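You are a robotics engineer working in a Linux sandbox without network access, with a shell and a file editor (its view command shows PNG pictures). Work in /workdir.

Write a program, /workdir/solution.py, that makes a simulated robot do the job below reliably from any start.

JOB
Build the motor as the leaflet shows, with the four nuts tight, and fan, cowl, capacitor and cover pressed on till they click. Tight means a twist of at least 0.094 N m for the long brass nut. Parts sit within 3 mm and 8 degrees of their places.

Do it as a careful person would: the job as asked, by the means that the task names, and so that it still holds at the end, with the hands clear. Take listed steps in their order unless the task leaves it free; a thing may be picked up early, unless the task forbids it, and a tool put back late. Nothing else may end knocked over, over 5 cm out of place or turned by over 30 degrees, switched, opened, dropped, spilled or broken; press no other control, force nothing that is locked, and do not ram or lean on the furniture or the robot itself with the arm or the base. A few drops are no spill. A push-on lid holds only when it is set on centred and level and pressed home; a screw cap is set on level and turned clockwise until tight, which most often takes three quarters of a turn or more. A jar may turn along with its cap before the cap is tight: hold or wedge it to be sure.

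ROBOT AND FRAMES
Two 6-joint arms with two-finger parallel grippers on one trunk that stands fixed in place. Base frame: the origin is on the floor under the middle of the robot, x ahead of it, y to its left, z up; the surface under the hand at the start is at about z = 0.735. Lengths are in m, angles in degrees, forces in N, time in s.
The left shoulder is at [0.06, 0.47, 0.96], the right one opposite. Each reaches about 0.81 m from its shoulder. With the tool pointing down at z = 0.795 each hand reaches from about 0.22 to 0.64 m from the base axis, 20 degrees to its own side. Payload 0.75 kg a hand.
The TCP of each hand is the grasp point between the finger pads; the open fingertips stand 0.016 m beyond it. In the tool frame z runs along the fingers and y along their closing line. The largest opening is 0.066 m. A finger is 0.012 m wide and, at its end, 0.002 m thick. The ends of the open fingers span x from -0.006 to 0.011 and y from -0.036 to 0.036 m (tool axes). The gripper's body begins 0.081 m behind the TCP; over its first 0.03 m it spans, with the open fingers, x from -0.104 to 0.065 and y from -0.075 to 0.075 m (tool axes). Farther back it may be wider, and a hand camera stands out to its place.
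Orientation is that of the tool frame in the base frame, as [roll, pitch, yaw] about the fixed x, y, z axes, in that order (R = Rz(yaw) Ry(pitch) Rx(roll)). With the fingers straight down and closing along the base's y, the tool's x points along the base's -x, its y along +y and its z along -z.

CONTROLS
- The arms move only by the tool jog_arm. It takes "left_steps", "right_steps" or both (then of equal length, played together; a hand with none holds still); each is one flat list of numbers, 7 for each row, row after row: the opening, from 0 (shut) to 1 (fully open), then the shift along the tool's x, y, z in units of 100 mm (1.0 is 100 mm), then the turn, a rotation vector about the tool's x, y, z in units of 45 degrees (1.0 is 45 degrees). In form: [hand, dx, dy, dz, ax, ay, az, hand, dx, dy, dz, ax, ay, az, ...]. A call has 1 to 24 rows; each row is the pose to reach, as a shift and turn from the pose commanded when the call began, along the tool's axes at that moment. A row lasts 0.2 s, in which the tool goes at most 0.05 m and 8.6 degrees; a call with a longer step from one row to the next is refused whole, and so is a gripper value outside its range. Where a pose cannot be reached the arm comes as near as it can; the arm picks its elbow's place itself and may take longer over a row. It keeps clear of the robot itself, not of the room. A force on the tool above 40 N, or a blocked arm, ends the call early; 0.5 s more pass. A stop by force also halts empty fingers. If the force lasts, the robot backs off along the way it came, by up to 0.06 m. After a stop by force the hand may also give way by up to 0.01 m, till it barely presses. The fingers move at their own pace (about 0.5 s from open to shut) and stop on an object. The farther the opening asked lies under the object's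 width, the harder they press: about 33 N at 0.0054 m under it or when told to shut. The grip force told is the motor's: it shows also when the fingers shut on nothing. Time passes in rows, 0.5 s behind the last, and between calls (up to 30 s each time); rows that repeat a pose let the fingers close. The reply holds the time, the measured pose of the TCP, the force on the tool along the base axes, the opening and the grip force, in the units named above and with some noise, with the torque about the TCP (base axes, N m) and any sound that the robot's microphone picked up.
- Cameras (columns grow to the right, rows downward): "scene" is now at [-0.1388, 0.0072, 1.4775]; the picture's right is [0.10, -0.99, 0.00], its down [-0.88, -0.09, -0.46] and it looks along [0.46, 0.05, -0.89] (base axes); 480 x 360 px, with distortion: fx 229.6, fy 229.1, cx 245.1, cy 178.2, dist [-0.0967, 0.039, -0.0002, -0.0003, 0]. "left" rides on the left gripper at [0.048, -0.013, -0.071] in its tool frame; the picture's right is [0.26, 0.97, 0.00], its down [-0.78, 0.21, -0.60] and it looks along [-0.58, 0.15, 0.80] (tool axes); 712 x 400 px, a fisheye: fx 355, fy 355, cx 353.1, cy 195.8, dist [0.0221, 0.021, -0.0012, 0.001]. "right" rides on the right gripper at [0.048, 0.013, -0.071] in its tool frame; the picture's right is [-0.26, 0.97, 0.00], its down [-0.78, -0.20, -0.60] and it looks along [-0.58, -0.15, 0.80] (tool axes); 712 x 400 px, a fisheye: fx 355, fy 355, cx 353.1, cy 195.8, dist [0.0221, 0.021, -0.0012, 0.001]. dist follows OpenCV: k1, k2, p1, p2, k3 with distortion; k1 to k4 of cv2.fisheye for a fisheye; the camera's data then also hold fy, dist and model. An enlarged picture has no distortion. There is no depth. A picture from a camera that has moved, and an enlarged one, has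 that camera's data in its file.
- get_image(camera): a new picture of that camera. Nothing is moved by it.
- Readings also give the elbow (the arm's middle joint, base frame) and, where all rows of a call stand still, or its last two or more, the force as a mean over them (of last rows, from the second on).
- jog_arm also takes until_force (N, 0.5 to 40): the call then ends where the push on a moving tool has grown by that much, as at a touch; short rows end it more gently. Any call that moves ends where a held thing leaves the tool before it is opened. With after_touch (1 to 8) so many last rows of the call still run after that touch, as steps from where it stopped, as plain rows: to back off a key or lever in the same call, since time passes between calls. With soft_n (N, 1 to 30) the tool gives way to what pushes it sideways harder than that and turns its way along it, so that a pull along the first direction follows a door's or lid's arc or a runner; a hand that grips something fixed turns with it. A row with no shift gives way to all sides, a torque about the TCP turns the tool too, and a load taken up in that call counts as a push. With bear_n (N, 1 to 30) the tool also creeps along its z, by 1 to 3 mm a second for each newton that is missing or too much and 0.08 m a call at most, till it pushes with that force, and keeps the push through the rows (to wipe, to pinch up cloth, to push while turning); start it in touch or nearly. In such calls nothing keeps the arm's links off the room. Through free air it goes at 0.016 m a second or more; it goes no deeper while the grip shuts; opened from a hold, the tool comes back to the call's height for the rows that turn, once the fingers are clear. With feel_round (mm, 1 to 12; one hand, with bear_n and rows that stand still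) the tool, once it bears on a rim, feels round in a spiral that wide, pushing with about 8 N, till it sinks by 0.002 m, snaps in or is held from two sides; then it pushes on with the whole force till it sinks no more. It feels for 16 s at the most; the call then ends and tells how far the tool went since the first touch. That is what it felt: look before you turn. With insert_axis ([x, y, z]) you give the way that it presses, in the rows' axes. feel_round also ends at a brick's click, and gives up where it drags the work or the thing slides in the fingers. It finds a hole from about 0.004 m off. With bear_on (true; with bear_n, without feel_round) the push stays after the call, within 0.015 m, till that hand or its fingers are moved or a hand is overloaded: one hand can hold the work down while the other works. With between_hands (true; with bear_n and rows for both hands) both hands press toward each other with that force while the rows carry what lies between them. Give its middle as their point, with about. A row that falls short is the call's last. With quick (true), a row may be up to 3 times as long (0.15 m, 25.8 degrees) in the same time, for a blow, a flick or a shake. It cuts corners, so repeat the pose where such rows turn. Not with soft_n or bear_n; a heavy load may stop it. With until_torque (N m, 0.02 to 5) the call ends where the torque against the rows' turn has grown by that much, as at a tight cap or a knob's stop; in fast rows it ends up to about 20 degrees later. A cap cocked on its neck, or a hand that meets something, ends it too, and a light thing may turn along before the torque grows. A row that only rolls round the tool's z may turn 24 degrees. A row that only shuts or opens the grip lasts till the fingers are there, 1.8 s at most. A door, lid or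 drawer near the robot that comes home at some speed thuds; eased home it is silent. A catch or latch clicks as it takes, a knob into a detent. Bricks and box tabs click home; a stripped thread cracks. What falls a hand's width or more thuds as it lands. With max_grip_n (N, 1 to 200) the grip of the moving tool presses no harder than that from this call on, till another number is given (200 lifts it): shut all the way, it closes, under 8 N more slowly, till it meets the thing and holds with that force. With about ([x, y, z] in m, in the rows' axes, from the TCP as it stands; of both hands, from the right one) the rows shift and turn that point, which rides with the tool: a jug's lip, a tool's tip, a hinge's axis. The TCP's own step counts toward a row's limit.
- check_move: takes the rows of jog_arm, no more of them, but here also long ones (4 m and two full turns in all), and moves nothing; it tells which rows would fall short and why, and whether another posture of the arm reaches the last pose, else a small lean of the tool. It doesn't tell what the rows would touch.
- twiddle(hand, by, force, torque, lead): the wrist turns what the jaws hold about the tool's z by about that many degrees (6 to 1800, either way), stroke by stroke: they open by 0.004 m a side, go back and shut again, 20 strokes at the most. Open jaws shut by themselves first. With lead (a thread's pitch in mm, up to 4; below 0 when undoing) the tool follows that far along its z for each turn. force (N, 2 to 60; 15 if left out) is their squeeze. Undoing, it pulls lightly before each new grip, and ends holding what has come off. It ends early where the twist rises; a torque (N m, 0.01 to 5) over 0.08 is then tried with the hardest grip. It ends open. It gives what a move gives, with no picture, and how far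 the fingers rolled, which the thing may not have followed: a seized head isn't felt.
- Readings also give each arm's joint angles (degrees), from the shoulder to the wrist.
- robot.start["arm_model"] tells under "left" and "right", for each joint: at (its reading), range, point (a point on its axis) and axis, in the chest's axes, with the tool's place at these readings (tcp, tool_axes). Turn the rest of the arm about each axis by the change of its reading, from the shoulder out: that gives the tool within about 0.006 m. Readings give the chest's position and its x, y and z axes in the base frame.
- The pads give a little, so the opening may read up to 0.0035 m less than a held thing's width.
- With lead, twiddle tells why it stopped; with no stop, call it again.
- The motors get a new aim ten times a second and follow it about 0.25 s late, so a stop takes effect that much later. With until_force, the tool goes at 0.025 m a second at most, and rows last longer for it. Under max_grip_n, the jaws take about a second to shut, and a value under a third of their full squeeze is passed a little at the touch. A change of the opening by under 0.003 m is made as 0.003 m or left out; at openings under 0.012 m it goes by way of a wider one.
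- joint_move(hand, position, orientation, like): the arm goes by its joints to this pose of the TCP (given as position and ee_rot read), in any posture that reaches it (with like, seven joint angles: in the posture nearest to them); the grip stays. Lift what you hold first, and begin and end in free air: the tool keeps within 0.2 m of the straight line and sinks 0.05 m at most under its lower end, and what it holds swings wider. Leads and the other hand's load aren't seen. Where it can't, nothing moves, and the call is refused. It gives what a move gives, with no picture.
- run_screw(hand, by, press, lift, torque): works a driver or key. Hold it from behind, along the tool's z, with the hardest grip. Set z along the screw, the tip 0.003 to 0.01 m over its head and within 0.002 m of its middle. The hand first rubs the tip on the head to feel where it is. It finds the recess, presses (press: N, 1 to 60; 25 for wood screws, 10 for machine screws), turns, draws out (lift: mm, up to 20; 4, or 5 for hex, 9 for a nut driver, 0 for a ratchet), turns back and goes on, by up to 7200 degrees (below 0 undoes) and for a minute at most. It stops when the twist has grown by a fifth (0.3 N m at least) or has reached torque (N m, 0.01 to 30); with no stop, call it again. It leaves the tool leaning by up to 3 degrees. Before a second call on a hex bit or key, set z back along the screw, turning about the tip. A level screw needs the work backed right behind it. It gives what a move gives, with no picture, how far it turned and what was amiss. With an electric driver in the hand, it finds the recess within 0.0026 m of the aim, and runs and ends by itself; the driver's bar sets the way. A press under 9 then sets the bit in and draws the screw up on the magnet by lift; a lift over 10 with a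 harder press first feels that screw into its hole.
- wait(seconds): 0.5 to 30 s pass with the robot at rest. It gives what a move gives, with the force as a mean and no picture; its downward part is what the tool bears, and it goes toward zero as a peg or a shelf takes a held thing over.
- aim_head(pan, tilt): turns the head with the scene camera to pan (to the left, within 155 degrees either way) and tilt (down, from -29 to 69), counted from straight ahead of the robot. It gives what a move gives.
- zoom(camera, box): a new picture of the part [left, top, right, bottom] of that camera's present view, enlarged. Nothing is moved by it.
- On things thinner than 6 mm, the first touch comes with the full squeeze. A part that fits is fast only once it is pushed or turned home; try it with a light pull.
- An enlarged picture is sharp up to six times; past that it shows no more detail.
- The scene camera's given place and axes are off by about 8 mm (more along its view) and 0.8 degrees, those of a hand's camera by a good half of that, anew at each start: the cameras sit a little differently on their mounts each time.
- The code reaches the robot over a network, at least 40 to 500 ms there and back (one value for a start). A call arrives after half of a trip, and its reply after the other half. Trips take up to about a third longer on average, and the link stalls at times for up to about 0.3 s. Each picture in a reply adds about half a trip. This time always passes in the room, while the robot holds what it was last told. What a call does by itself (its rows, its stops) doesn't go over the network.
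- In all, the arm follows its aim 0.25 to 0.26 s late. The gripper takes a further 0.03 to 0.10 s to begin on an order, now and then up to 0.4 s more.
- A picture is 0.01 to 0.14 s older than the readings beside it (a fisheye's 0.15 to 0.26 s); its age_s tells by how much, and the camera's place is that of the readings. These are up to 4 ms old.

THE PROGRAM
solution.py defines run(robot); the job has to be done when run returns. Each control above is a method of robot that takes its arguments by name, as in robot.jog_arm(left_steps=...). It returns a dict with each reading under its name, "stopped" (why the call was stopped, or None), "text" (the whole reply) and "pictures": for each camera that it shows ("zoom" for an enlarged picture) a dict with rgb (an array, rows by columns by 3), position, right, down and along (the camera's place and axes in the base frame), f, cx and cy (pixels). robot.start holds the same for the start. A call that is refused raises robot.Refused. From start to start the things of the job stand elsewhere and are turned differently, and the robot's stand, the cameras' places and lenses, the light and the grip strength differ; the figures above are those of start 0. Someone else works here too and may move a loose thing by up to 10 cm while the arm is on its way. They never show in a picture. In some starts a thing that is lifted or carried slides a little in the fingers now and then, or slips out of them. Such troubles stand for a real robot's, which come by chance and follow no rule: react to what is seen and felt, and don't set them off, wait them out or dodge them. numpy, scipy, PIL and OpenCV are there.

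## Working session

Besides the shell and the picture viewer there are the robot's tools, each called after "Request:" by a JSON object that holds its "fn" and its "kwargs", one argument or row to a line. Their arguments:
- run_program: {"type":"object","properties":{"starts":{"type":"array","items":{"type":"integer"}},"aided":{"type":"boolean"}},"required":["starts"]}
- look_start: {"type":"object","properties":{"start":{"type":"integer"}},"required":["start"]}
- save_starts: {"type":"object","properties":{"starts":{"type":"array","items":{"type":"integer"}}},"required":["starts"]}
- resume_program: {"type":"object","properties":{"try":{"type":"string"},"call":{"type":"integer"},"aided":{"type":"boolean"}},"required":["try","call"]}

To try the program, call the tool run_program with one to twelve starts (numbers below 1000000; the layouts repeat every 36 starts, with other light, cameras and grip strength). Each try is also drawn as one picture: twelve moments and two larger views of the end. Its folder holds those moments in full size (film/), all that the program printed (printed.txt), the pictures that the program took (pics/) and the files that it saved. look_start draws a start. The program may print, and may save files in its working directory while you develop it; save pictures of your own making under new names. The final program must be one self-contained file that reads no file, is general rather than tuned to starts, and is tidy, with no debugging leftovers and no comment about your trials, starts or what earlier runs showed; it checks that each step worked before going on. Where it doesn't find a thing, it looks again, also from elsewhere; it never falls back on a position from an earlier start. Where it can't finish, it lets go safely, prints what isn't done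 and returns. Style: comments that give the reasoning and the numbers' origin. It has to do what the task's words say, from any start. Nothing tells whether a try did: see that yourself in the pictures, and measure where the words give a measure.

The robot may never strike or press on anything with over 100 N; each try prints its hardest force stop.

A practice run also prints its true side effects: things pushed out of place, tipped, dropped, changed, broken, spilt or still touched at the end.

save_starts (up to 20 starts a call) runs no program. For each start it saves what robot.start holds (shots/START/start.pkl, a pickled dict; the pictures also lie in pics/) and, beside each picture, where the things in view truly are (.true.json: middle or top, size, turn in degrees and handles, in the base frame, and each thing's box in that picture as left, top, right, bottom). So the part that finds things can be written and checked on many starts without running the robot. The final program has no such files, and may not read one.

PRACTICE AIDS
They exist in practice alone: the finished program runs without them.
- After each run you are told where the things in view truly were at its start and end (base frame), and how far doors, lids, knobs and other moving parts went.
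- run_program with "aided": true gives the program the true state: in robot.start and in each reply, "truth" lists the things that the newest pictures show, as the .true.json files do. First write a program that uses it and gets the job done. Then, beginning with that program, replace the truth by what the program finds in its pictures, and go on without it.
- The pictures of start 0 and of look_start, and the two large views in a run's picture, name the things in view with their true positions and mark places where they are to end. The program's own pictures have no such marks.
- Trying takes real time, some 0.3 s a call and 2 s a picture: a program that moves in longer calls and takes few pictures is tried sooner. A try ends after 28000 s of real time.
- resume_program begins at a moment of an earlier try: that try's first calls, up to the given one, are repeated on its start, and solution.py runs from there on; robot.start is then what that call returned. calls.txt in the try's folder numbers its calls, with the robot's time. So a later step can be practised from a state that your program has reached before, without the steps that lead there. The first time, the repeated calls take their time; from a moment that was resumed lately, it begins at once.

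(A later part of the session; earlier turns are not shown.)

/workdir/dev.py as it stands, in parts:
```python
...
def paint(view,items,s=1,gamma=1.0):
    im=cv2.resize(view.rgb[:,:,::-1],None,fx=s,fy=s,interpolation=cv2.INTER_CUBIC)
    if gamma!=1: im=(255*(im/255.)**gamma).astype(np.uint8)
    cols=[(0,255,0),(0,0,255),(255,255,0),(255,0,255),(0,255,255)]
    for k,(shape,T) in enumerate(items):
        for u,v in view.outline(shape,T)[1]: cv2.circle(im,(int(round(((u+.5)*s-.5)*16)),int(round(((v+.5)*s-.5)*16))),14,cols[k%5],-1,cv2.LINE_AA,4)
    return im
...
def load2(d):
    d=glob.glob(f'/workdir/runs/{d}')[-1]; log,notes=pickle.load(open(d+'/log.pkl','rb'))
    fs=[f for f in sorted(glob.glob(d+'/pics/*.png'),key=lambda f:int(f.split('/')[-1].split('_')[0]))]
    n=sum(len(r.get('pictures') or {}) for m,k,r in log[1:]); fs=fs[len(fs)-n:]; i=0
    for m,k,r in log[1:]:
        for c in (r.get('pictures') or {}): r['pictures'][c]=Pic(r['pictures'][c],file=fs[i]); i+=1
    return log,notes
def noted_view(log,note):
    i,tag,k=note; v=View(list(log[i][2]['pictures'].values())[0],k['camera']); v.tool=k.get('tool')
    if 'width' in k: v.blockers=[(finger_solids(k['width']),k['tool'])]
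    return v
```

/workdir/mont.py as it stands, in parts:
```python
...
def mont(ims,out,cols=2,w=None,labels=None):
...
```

```bash
cd /workdir && cat build.py devlog.py dev.py exp1.py exp3.py plant.py mont.py an10.py
```

```text
"""python3 build.py [exp.py]: concatenates src modules (+ dev logging and an experiment) into solution.py"""
import glob,sys
t='\n\n\n'.join(open(f).read().strip('\n') for f in sorted(glob.glob('/workdir/src/m[0-9]_*.py')))+'\n'
if len(sys.argv)>1:
    t+='\n\n'+open('/workdir/devlog.py').read()
    for f in sys.argv[1:]: t+='\n\n'+open(f).read()
open('/workdir/solution.py','w').write(t); compile(t,'s','exec'); print(len(t.split('\n')),'lines')
import pickle, time, traceback, os
np.set_printoptions(precision=2, suppress=True, linewidth=200)
def d6(d): return f"{d[:3]*1000} {np.degrees(d[3:])}"
class Log:
    def __init__(s, robot): s.r=robot; s.log=[('start',{},robot.start)]; s.start=robot.start; s.Refused=robot.Refused; s.notes=[]; s.truth={}
    def __getattr__(s, n):
        def f(**k):
            rep=getattr(s.r,n)(**k); keep=dict(rep)
            if rep.get('pictures'): keep['pictures']={c:{a:b for a,b in p.items() if a!='rgb'} for c,p in rep['pictures'].items()}
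            s.log.append((n,k,keep)); return rep
        return f
    def note(s, tag, **k): s.notes.append((len(s.log)-1,tag,k))
    def save(s): pickle.dump((s.log,s.notes),open('log.pkl','wb'))
def run(robot):
    t0=time.time(); c0=time.process_time(); robot=Log(robot)
    try: main(robot)
    except Exception: print(traceback.format_exc()[-1500:])
    robot.save(); print('calls',len(robot.log),'real %.0f cpu %.0f'%(time.time()-t0,time.process_time()-c0))
import glob,pickle,json,sys,time
from mont import mont
for f in sorted(glob.glob('/workdir/src/m[0-9]_*.py')): exec(compile(open(f).read(),f,'exec'))
np.set_printoptions(precision=2,suppress=True,linewidth=200)
from scipy.optimize import least_squares
def load(d): return pickle.load(open(glob.glob(f'/workdir/runs/{d}/log.pkl')[0],'rb'))
def jr(side,rep):
    m=1 if side=='right' else -1
    return np.radians(np.array(rep[side+'_joint angles'])[[0,1,3,4,5,6]]*[m,1,1,m,1,m])
def tr(side,rep): return pose(rep[side+'_position'],Rotation.from_euler('xyz',rep[side+'_ee_rot'],degrees=True).as_matrix())
def paint(view,items,s=1,gamma=1.0):
    im=cv2.resize(view.rgb[:,:,::-1],None,fx=s,fy=s,interpolation=cv2.INTER_CUBIC)
    if gamma!=1: im=(255*(im/255.)**gamma).astype(np.uint8)
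    cols=[(0,255,0),(0,0,255),(255,255,0),(255,0,255),(0,255,255)]
    for k,(shape,T) in enumerate(items):
        for u,v in view.outline(shape,T)[1]: cv2.circle(im,(int(round(((u+.5)*s-.5)*16)),int(round(((v+.5)*s-.5)*16))),14,cols[k%5],-1,cv2.LINE_AA,4)
    return im
def d6(d): return f"{d[:3]*1000} {np.degrees(d[3:])}"
def bundle(items,make,D,reaches,spread,fixed=(),verbose=True):
    """items: list of dict(view,T,key,arg); poses shared by key; make(D,arg)->Shape. Joint fit of dims and poses."""
    keys=[k for k in D if k not in fixed]; D=dict(D); pk=sorted(set(i['key'] for i in items),key=str); T0={i['key']:i['T'] for i in items}; T=dict(T0)
    for reach in reaches:
        A=[];B=[];W=[];S=[]
        for it in items:
            v=it['view']; X=T[it['key']]; sh=make(D,it.get('arg')); eye=apply(inverse(X),v.camera[:3,3])
            P0,tg=sh.outline(eye); P=apply(X,P0); uv=v.project(P); ok=~sh.hides(P0,eye,0.1*MM)&v.contains(uv)&~v.blocked(P)
            if ok.sum()<6: continue
            P=P[ok]; uv=uv[ok]; al=unit(v.project(P+1e-4*tg[ok]@X[:3,:3].T)-uv); n=np.c_[al[:,1],-al[:,0]]
            sc=v.pixels_per_metre(P.mean(0)); off,st=v.edges_near(uv,n,max(2,reach*sc))
            pull=np.column_stack([((v.project(P+d)-uv)*n).sum(1)/1e-4 for d in 1e-4*np.eye(3)])/sc
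            J=np.zeros((len(P),len(keys)+6*len(pk))); j=len(keys)+6*pk.index(it['key']); J[:,j:j+6]=np.c_[pull,np.cross(P-X[:3,3],pull)]
            for j,k in enumerate(keys):
                J[:,j]=((apply(X,make({**D,k:D[k]+0.01},it.get('arg')).outline(eye)[0])[ok]-P)*pull).sum(1)/0.01/MM
            A.append(J);B.append(off/sc);W.append(np.clip((st-.1)/.4,0,1)*it.get('w',1));S.append(np.full(len(P),max(reach/3,.6/sc)))
        A,B,W,S=map(np.concatenate,(A,B,W,S)); x=np.zeros(A.shape[1])
        K=np.r_[np.full(len(keys),1/(3*MM)**2),np.tile(1/np.square(spread),len(pk))]; x0=np.r_[np.zeros(len(keys)),np.concatenate([difference(T[k],T0[k]) for k in pk])]
        for _ in range(5):
            w=W/(1+((B-A@x)/S)**2)**2/(0.4*MM)**2; H=A.T*w@A+np.diag(K); x=np.linalg.solve(H,A.T@(w*B)-K*x0)
        for j,k in enumerate(keys): D[k]+=x[j]/MM
        for j,k in enumerate(pk): T[k]=nudged(T[k],x[len(keys)+6*j:][:6])
    sd=np.sqrt(np.diag(np.linalg.inv(H)))/MM
    if verbose: print('med res mm',np.median(np.abs(B-A@x)[W>.5])/MM,{k:f'{D[k]:.2f}~{sd[j]:.2f}' for j,k in enumerate(keys)})
    return D,T
class Pic(dict):
    def __missing__(s,k):
        if k=='rgb': return cv2.imread(s['file'])[:,:,::-1].copy()
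        raise KeyError(k)
def load2(d):
    d=glob.glob(f'/workdir/runs/{d}')[-1]; log,notes=pickle.load(open(d+'/log.pkl','rb'))
    fs=[f for f in sorted(glob.glob(d+'/pics/*.png'),key=lambda f:int(f.split('/')[-1].split('_')[0]))]
    n=sum(len(r.get('pictures') or {}) for m,k,r in log[1:]); fs=fs[len(fs)-n:]; i=0
    for m,k,r in log[1:]:
        for c in (r.get('pictures') or {}): r['pictures'][c]=Pic(r['pictures'][c],file=fs[i]); i+=1
    return log,notes
def noted_view(log,note):
    i,tag,k=note; v=View(list(log[i][2]['pictures'].values())[0],k['camera']); v.tool=k.get('tool')
    if 'width' in k: v.blockers=[(finger_solids(k['width']),k['tool'])]
    return v
def setup(robot):
    link=Link(robot); M=np.array(robot.start['truth'][0]['centre'])+[0.125,-0.16,-0.009]
    stand=pose(-M); A={s:Arm(link,s,stand) for s in SHOULDER}
    for s,arm in A.items():
        q=rest_joints(s); T=forward(s,q)
        link.call('joint_move',hand=s,position=[float(x) for x in T[:3,3]],orientation=[float(x) for x in Rotation.from_matrix(T[:3,:3]).as_euler('xyz',degrees=True)]); arm.aim=q
        print(s,'fingers',round(arm.find_fingers(),2),d6(difference(arm.eye,arm.given_eye)))
    for s,arm in A.items():
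        calibrate(arm); arm.swing(rest_joints(s)); g=arm.geometry
        print(s,'rms',d6(np.sqrt(np.mean([difference(g.tool(a),b)**2 for a,b in g.fixes],0))))
    return link,A,M
def shot(robot,arm,tag,at,size,**k):
    v=arm.look(at,size); robot.note(tag,camera=v.camera,tool=v.tool,width=arm.width,at=at,side=arm.side,**k); return v
def main(robot):
    link,A,M=setup(robot); truth=robot.start['truth']
    things=[(t['name'],np.array(t['centre'])-M,max(t['size'])) for t in truth]
    seen=set(); todo=[]
    for n,c,s in things:
        if n not in seen: seen.add(n); todo.append((n,c,s))
    if abs(M[0]-.392)<.01: todo+=[('cowl',np.array([.063,-.15,.016]),.07),('cover',np.array([-.065,-.17,.006]),.07),('cap',np.array([-.075,-.11,.026]),.07),('stand',np.array([-.025,.26,.015]),.06)]
    for s,arm in A.items():
        for n,c,size in todo:
            if (c[1]>0)!=(s=='left'): continue
            az=azimuth(arm,c)
            for turn,lean,sight in ((-55,20,50),(0,0,25),(55,20,50)):
                R=tool_axes(az+turn*DEG,lean*DEG); tip=np.array([0,0,.15 if s=='left' else .11]); tip[2]=.16 if np.hypot(*c[:2])<.24 else tip[2]
                eye=tip+R@(arm.eye[:3,3]-FINGERTIP); back=rot_z(az+turn*DEG)@[-(eye[2]-c[2])*np.tan(sight*DEG),0,0]
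                T=pose(tip-R@FINGERTIP+back-eye*[1,1,0]+c*[1,1,0],R)
                o=[arm.geometry.joints(shifted(T,rot_z(az)@[-k*MM,0,0])) for k in range(0,60,10)]; o=[q for q in o if within_limits(q)]
                if not o or arm.geometry.tool(o[0])[0,3]+M[0]<.17: continue
                up=arm.geometry.joints(shifted(arm.tool,[0,0,max(0,.19-arm.tool[2,3])]))
                if np.abs(o[0][0]-arm.q[0])>.0 and up is not None and arm.tool[2,3]<.16: arm.swing(up)
                arm.swing(o[0],hold=2); shot(robot,arm,n,c,size*1.2+.03)
        up=arm.geometry.joints(shifted(arm.tool,[0,0,max(0,.2-arm.tool[2,3])]))
        if up is not None: arm.swing(up)
        # settling test above the motor
        for heading,lean in ((45,35),(0,42)):
            R=tool_axes(heading*DEG*(1 if s=='right' else -1),lean*DEG); T=pose(np.array([0,0,.23])-R@FINGERTIP,R); q=arm.geometry.joints(T)
            if not within_limits(q): continue
            arm.swing(q); out=[]
            for z,dx,dy in ((-30,0,0),(-40,0,0),(-45,0,0),(-48,0,0),(-50,0,0),(-52,0,0),(-54,1,0),(-55,1,0),(-56,1,-1),(-57,1,-1),(-58,0,0),(-59,0,0),(-59,0,0),(-50,0,0),(-55,0,0),(-57,0,0),(-59,0,0)):
                G=shifted(T,np.array([dx,dy,z])*MM); arm.glide(G,10*MM); e=(apply(arm.tool,FINGERTIP)-apply(G,FINGERTIP))/MM
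                robot.note('settle',side=s,aim=arm.aim,q=arm.q,goal=arm.geometry.joints(G),way=arm.way,bias=arm.bias,e=e); out.append(np.hypot(e[0],e[1]))
            print(s,heading,np.array(out).round(1)); arm.glide(T)
        arm.swing(rest_joints(s))
def main(robot):
    link=Link(robot); M=np.array(robot.start['truth'][0]['centre'])+[0.125,-0.16,-0.009]
    s='right'; arm=Arm(link,s,np.eye(4))
    def jm(s,q):
        T=forward(s,q); m=1 if s=='right' else -1; d=np.degrees(q)
        return link.call('joint_move',hand=s,position=[float(x) for x in T[:3,3]],orientation=[float(x) for x in Rotation.from_matrix(T[:3,:3]).as_euler('xyz',degrees=True)],like=[float(x) for x in (m*d[0],d[1],0,d[2],m*d[3],d[4],m*d[5])])
    jm('left',rest_joints('left'))
    T0=pose([0.47,-0.02,1.0],tool_axes(45*DEG,35*DEG)); q0=joints_for(s,T0); jm(s,q0); arm.aim=q0
    def go(to,tag,**k):
        r=jm(s,to); arm.aim=to; robot.note(tag,aim=arm.aim,q=arm.q,n=r['time_s'],**k)
    if M[0]<.42:
      for j in (0,1,3,4):
        e=np.eye(6)[j]*DEG; go(q0-2*e,'A',j=j); go(q0+1*e,'A',j=j)
        for d in [.05]*5+[.3]*3+[1]*2: go(arm.aim+d*e,'A',j=j)
        for _ in range(10): go(arm.aim-(.1,.3,.2,.1,.1,.1)[j]*e,'A',j=j)
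      print(link.readings['text'][-600:])
    else:
      # press the shut fingertips on the base plate's free corner / tray
      arm.set_jaws(0)
      P=M+[0.0,-0.04,0]; P=np.array([.46,-.26,.747]); R=tool_axes(30*DEG,25*DEG); T=pose(P-R@FINGERTIP,R)
      q=joints_for(s,shifted(T,[0,0,.2])); jm(s,q); q=joints_for(s,shifted(T,[0,0,.05])); jm(s,q); arm.aim=q
      for z in list(range(40,-25,-4))+list(range(-20,30,6)):
          arm.send([joints_for(s,shifted(T,[0,0,z*MM]))]); link.call('wait',seconds=1); 
          print(z,((apply(arm.read,FINGERTIP)-P)/MM).round(1),np.degrees(arm.q-arm.aim),arm.reading('contact_force'))
          if arm.reading('contact_force')[2]>25: break
      for z in (30,24,20,16,12,8,4,0):
          try: go(joints_for(s,shifted(T,[0,0,z*MM])),'D'); print('jm',z,((apply(arm.read,FINGERTIP)-P)/MM).round(1),arm.reading('contact_force'))
          except Trouble as e: print(z,e)
      arm.send([joints_for(s,shifted(T,[0,0,.1]))])
from dev import *
KN={'wave spring':SPRING,'small ball bearing':BEARING,'small stator':STATOR,'small rotor':ROTOR,'top end shield':SHIELD,'tie rod washer':WASHER,'slinger ring':SLINGER,'long brass nut':NUT,'cooling fan':FAN,'fan cowl':COWL,'white capacitor':CAPACITOR}
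def truth(n):
    t=json.load(open(glob.glob(f'shots/{n}/**/*scene*.true.json',recursive=True)[0])); t=t if isinstance(t,list) else t['things']
    M=np.array(t[0]['centre'])+[0.125,-0.16,-0.009]; return M,t
class FakeArm:
    def __init__(s,side,stand): s.side=side; s.geometry=Geometry(side,stand); s.q=rest_joints(side)
def G(x,y,z,rise,fold=0): return Goal(pose(np.array([x,y,z])*MM),rise*MM,fold)
if __name__=='__main__':
  for n in map(int,sys.argv[1:]):
    M,t=truth(n); b=Bench(pose(-M)); A=[FakeArm(s,pose(-M)) for s in SHOULDER]
    for x in t:
        if x['name'] in KN: k=KN[x['name']]; b.parts.append(Part(k,pose(np.array(x['centre'])-M-k.middle,rot_z(x['yaw']*DEG))))
    steps=[(SPRING,G(0,0,57,90),41.8),(BEARING,G(0,0,50.5,95),43.8),(STATOR,G(0,0,42,105),41.7),(ROTOR,G(0,0,18,110),18),(BEARING,G(0,0,132,25),104),(SHIELD,G(0,0,106,50,4),103.6)]
    steps+=[(WASHER,G(x,y,127,25),119.7) for x,y,_ in rectangle(28,28,0)]+[(NUT,G(x,y,128,25),121.7) for x,y,_ in rectangle(28,28,0)]+[(SLINGER,G(0,0,132,25),127.7),(FAN,G(0,0,134,25),134)]
    out=[]; t0=time.time()
    for k,g,z in steps:
        c=[p for p in b.parts if p.kind is k and not p.fitted]
        if not c: continue
        c.sort(key=lambda p:abs(p.pose[1,3]-g.pose[1,3]*10)); p=c[0]; pl=best_plan(b,A,p,g)
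        if pl: T=pl.target@pl.grasp.tool; out.append(f"{k.name[:4]} {pl.arm.side[0]}{pl.grasp.lean/DEG:.0f}/{np.degrees(np.arctan2(-T[0,1],T[1,1])):.0f} {pl.cost:.0f}")
        else: out.append(k.name[:4]+' NONE')
        p.pose=pose([*g.pose[:2,3],z*MM]); p.fitted=True
    print(n,M[:2],'%.0fs'%(time.time()-t0),' | '.join(out),flush=True)
import sys,cv2,numpy as np
def mont(ims,out,cols=2,w=None,labels=None):
    ims=[cv2.imread(i) if isinstance(i,str) else i for i in ims]
    if w: ims=[cv2.resize(i,(w,int(round(i.shape[0]*w/i.shape[1]))),interpolation=cv2.INTER_AREA if w<i.shape[1] else cv2.INTER_CUBIC) for i in ims]
    W=max(i.shape[1] for i in ims); rows=[]
    for r in range(0,len(ims),cols):
        grp=ims[r:r+cols]; H=max(i.shape[0] for i in grp); row=np.zeros((H,W*cols,3),np.uint8)
        for k,i in enumerate(grp):
            row[:i.shape[0],k*W:k*W+i.shape[1]]=i
            if labels: cv2.putText(row,str(labels[r+k]),(k*W+4,18),0,0.55,(0,255,255),2)
        rows.append(row)
    cv2.imwrite(out,np.vstack(rows))
if __name__=='__main__':
    import glob
    d=sys.argv[1]; cols=int(sys.argv[2]); w=int(sys.argv[3])
    fs=[sorted(glob.glob(f'{d}/pics/{int(n):03d}_*.png'))[0] for n in sys.argv[4:]]
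    mont(fs,'tmp/m.png',cols,w,sys.argv[4:])
from dev import *
log,notes=load2(sys.argv[1]); want=sys.argv[4:]
N=[n for n in notes if any(w in n[1] for w in want)]
print([(n[0],n[1]) for n in N])
mont([paint(noted_view(log,n),[],gamma=.8) for n in N],'tmp/m.png',int(sys.argv[2]),int(sys.argv[3]),[n[0] for n in N])
```

View /workdir/start0/pics/000_scene.png

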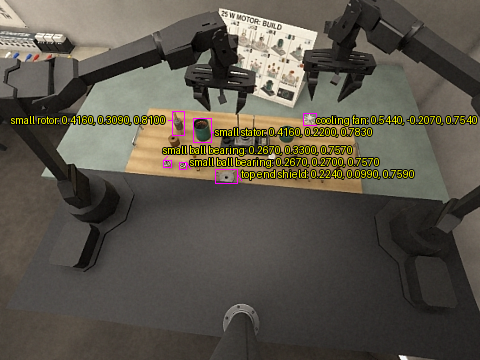

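```bash
cd /workdir && ls runs runs/007_start0 runs/007_start0/pics | head -120; ls tmp pics; ls shots/0 shots/0/pics
```

```text
runs:
002_start1
003_start6
004_start0
005_start0
005_start1
005_start8
006_start0
006_start12
006_start15
006_start5
007_start0
007_start15
007_start4
008_start0
008_start15
009_start0
009_start15

runs/007_start0:
calls.txt
film
film.png
log.pkl
pics
printed.txt
solution.py

runs/007_start0/pics:
000_left.json
000_left.png
000_right.json
000_right.png
000_scene.json
000_scene.png
006_zoom.json
006_zoom.png
009_zoom.json
009_zoom.png
017_zoom.json
017_zoom.png
021_zoom.json
021_zoom.png
025_zoom.json
025_zoom.png
027_zoom.json
027_zoom.png
030_zoom.json
030_zoom.png
033_zoom.json
033_zoom.png
035_zoom.json
035_zoom.png
038_zoom.json
038_zoom.png
042_zoom.json
042_zoom.png
044_zoom.json
044_zoom.png
047_zoom.json
047_zoom.png
050_zoom.json
050_zoom.png
052_zoom.json
052_zoom.png
055_zoom.json
055_zoom.png
060_zoom.json
060_zoom.png
062_zoom.json
062_zoom.png
065_zoom.json
065_zoom.png
068_zoom.json
068_zoom.png
070_zoom.json
070_zoom.png
073_zoom.json
073_zoom.png
075_zoom.json
075_zoom.png
078_zoom.json
078_zoom.png
080_zoom.json
080_zoom.png
083_zoom.json
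083_zoom.png
087_zoom.json
087_zoom.png
089_zoom.json
089_zoom.png
092_zoom.json
092_zoom.png
094_zoom.json
094_zoom.png
097_zoom.json
097_zoom.png
100_zoom.json
100_zoom.png
103_zoom.json
103_zoom.png
105_zoom.json
105_zoom.png
108_zoom.json
108_zoom.png
110_zoom.json
110_zoom.png
157_zoom.json
157_zoom.png
160_zoom.json
160_zoom.png
163_zoom.json
163_zoom.png
167_zoom.json
167_zoom.png
170_zoom.json
170_zoom.png
174_zoom.json
174_zoom.png
176_zoom.json
pics:

tmp:
a.png
b.png
ba1.pkl
base1.pkl
kerr.pkl
m.png
m1.png
pose0.pkl
scenes0.png
scenes1.png
shots/0:
pics
start.pkl

shots/0/pics:
000_left.json
000_left.png
000_left.true.json
000_right.json
000_right.png
000_right.true.json
000_scene.json
000_scene.png
000_scene.true.json
```

```bash
cd /workdir && python3 - <<'E'
from dev import *
log,notes=load2('007_start0')
N=[n for n in notes if n[1]!='settle']
print([(n[0],n[1]) for n in N])
seen={};ims=[];lab=[]
for n in N:
    seen.setdefault(n[1],[]).append(n)
for k,v in seen.items():
    ims.append(paint(noted_view(log,v[0]),[],gamma=.8)); lab.append(k)
mont(ims,'tmp/m.png',5,300,lab)
E
```

```text
[(46, 'wave spring'), (48, 'wave spring'), (50, 'small ball bearing'), (52, 'small ball bearing'), (54, 'small stator'), (56, 'small stator'), (58, 'small stator'), (60, 'small rotor'), (62, 'small rotor'), (64, 'small rotor'), (67, 'top end shield'), (69, 'top end shield'), (71, 'slinger ring'), (73, 'slinger ring'), (75, 'slinger ring'), (78, 'long brass nut'), (80, 'long brass nut'), (82, 'stand'), (84, 'stand'), (86, 'stand'), (128, 'tie rod washer'), (130, 'tie rod washer'), (133, 'cooling fan'), (136, 'cooling fan'), (139, 'cooling fan'), (142, 'cowl'), (144, 'cowl'), (146, 'cowl'), (148, 'cover'), (150, 'cover'), (152, 'cap'), (154, 'cap')]
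```

View /workdir/tmp/m.png

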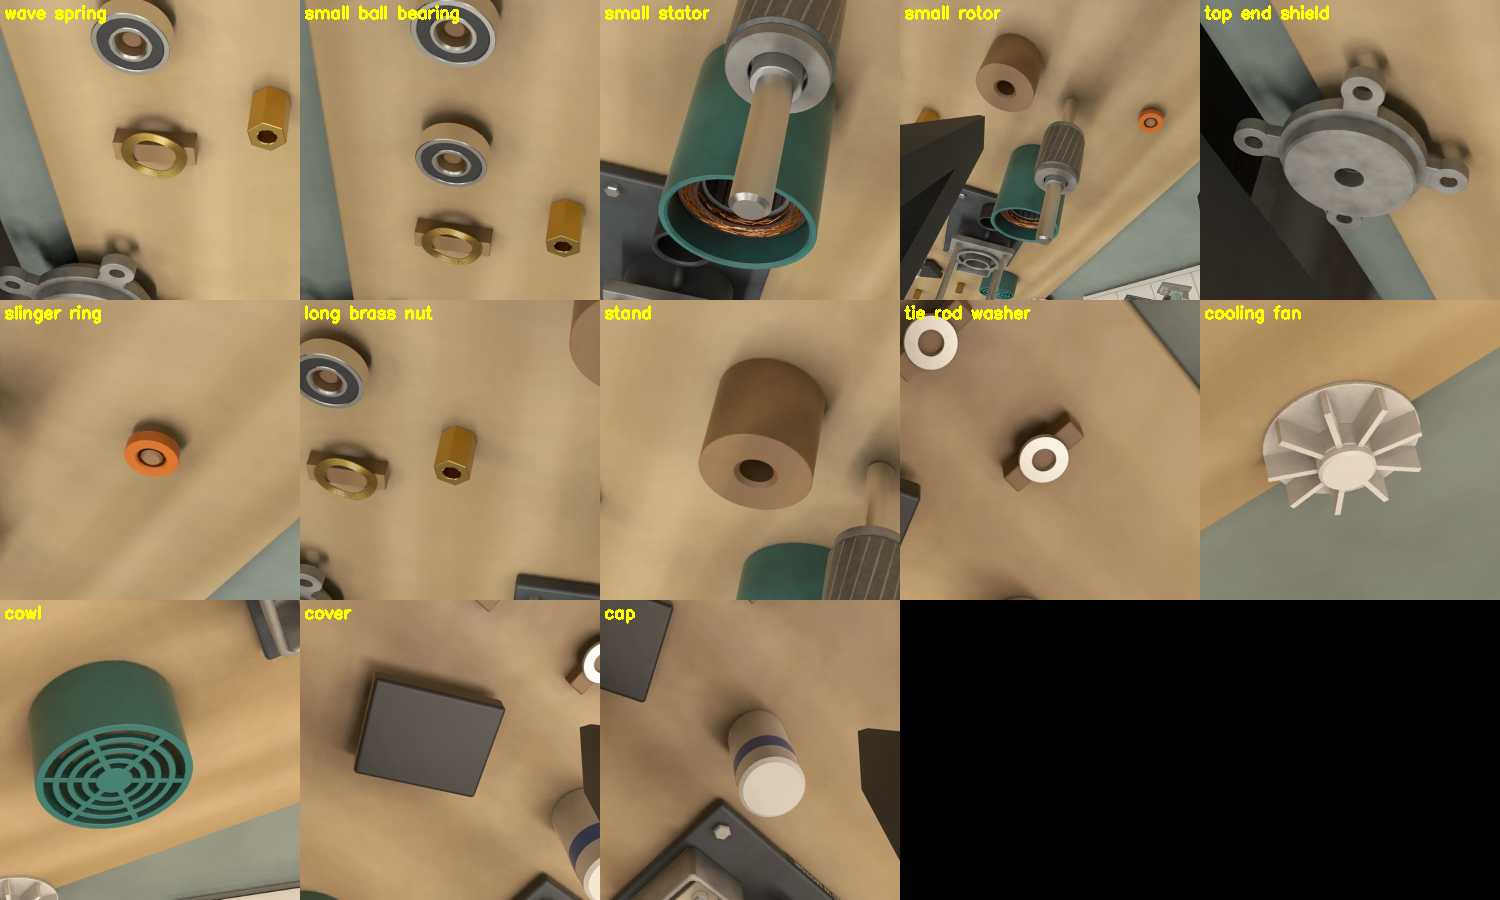

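```bash
cd /workdir && ls runs/002_start1/pics runs/003_start6/pics | grep png | tr '\n' ' '; cat runs/002_start1/calls.txt | cut -c1-150 | head -30; python3 mont.py runs/007_start0 3 500 17 21 25 27 30 33
```

```text
000_left.png 000_right.png 000_scene.png 000_left.png 000_right.png 000_scene.png 005_scene.png 006_zoom.png 007_zoom.png 009_right.png 010_zoom.png 011_zoom.png 012_zoom.png 013_zoom.png 014_zoom.png cat: runs/002_start1/calls.txt: No such file or directory
```

View /workdir/tmp/m.png

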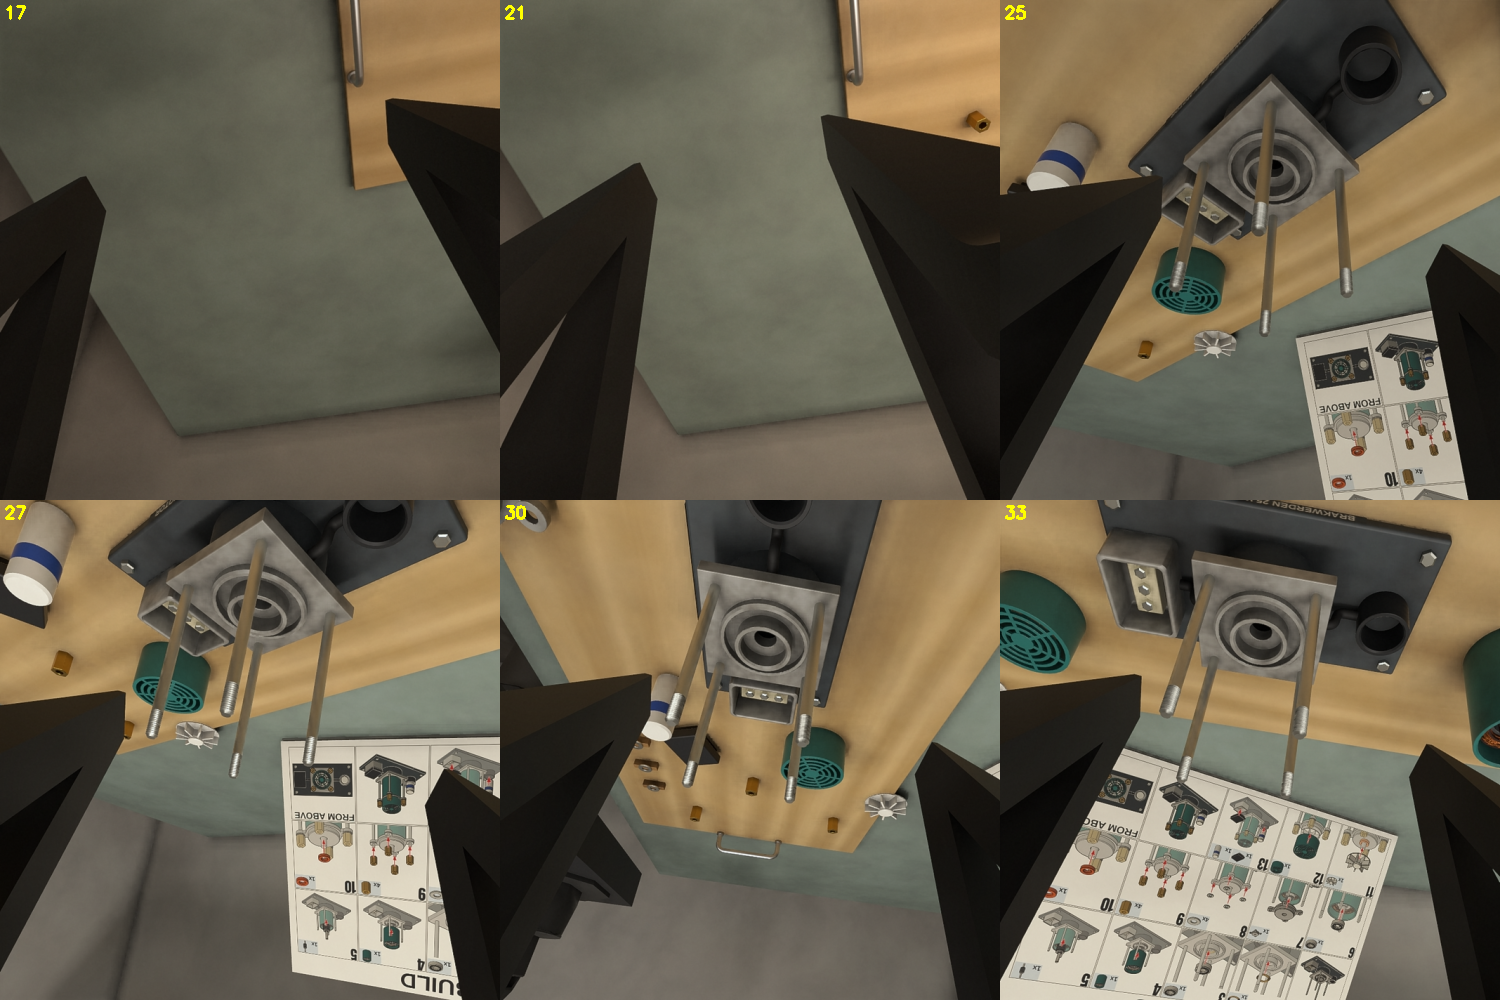

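```bash
cd /workdir && python3 mont.py runs/003_start6 2 800 10 11 12 13
```

```text
(no output)
```

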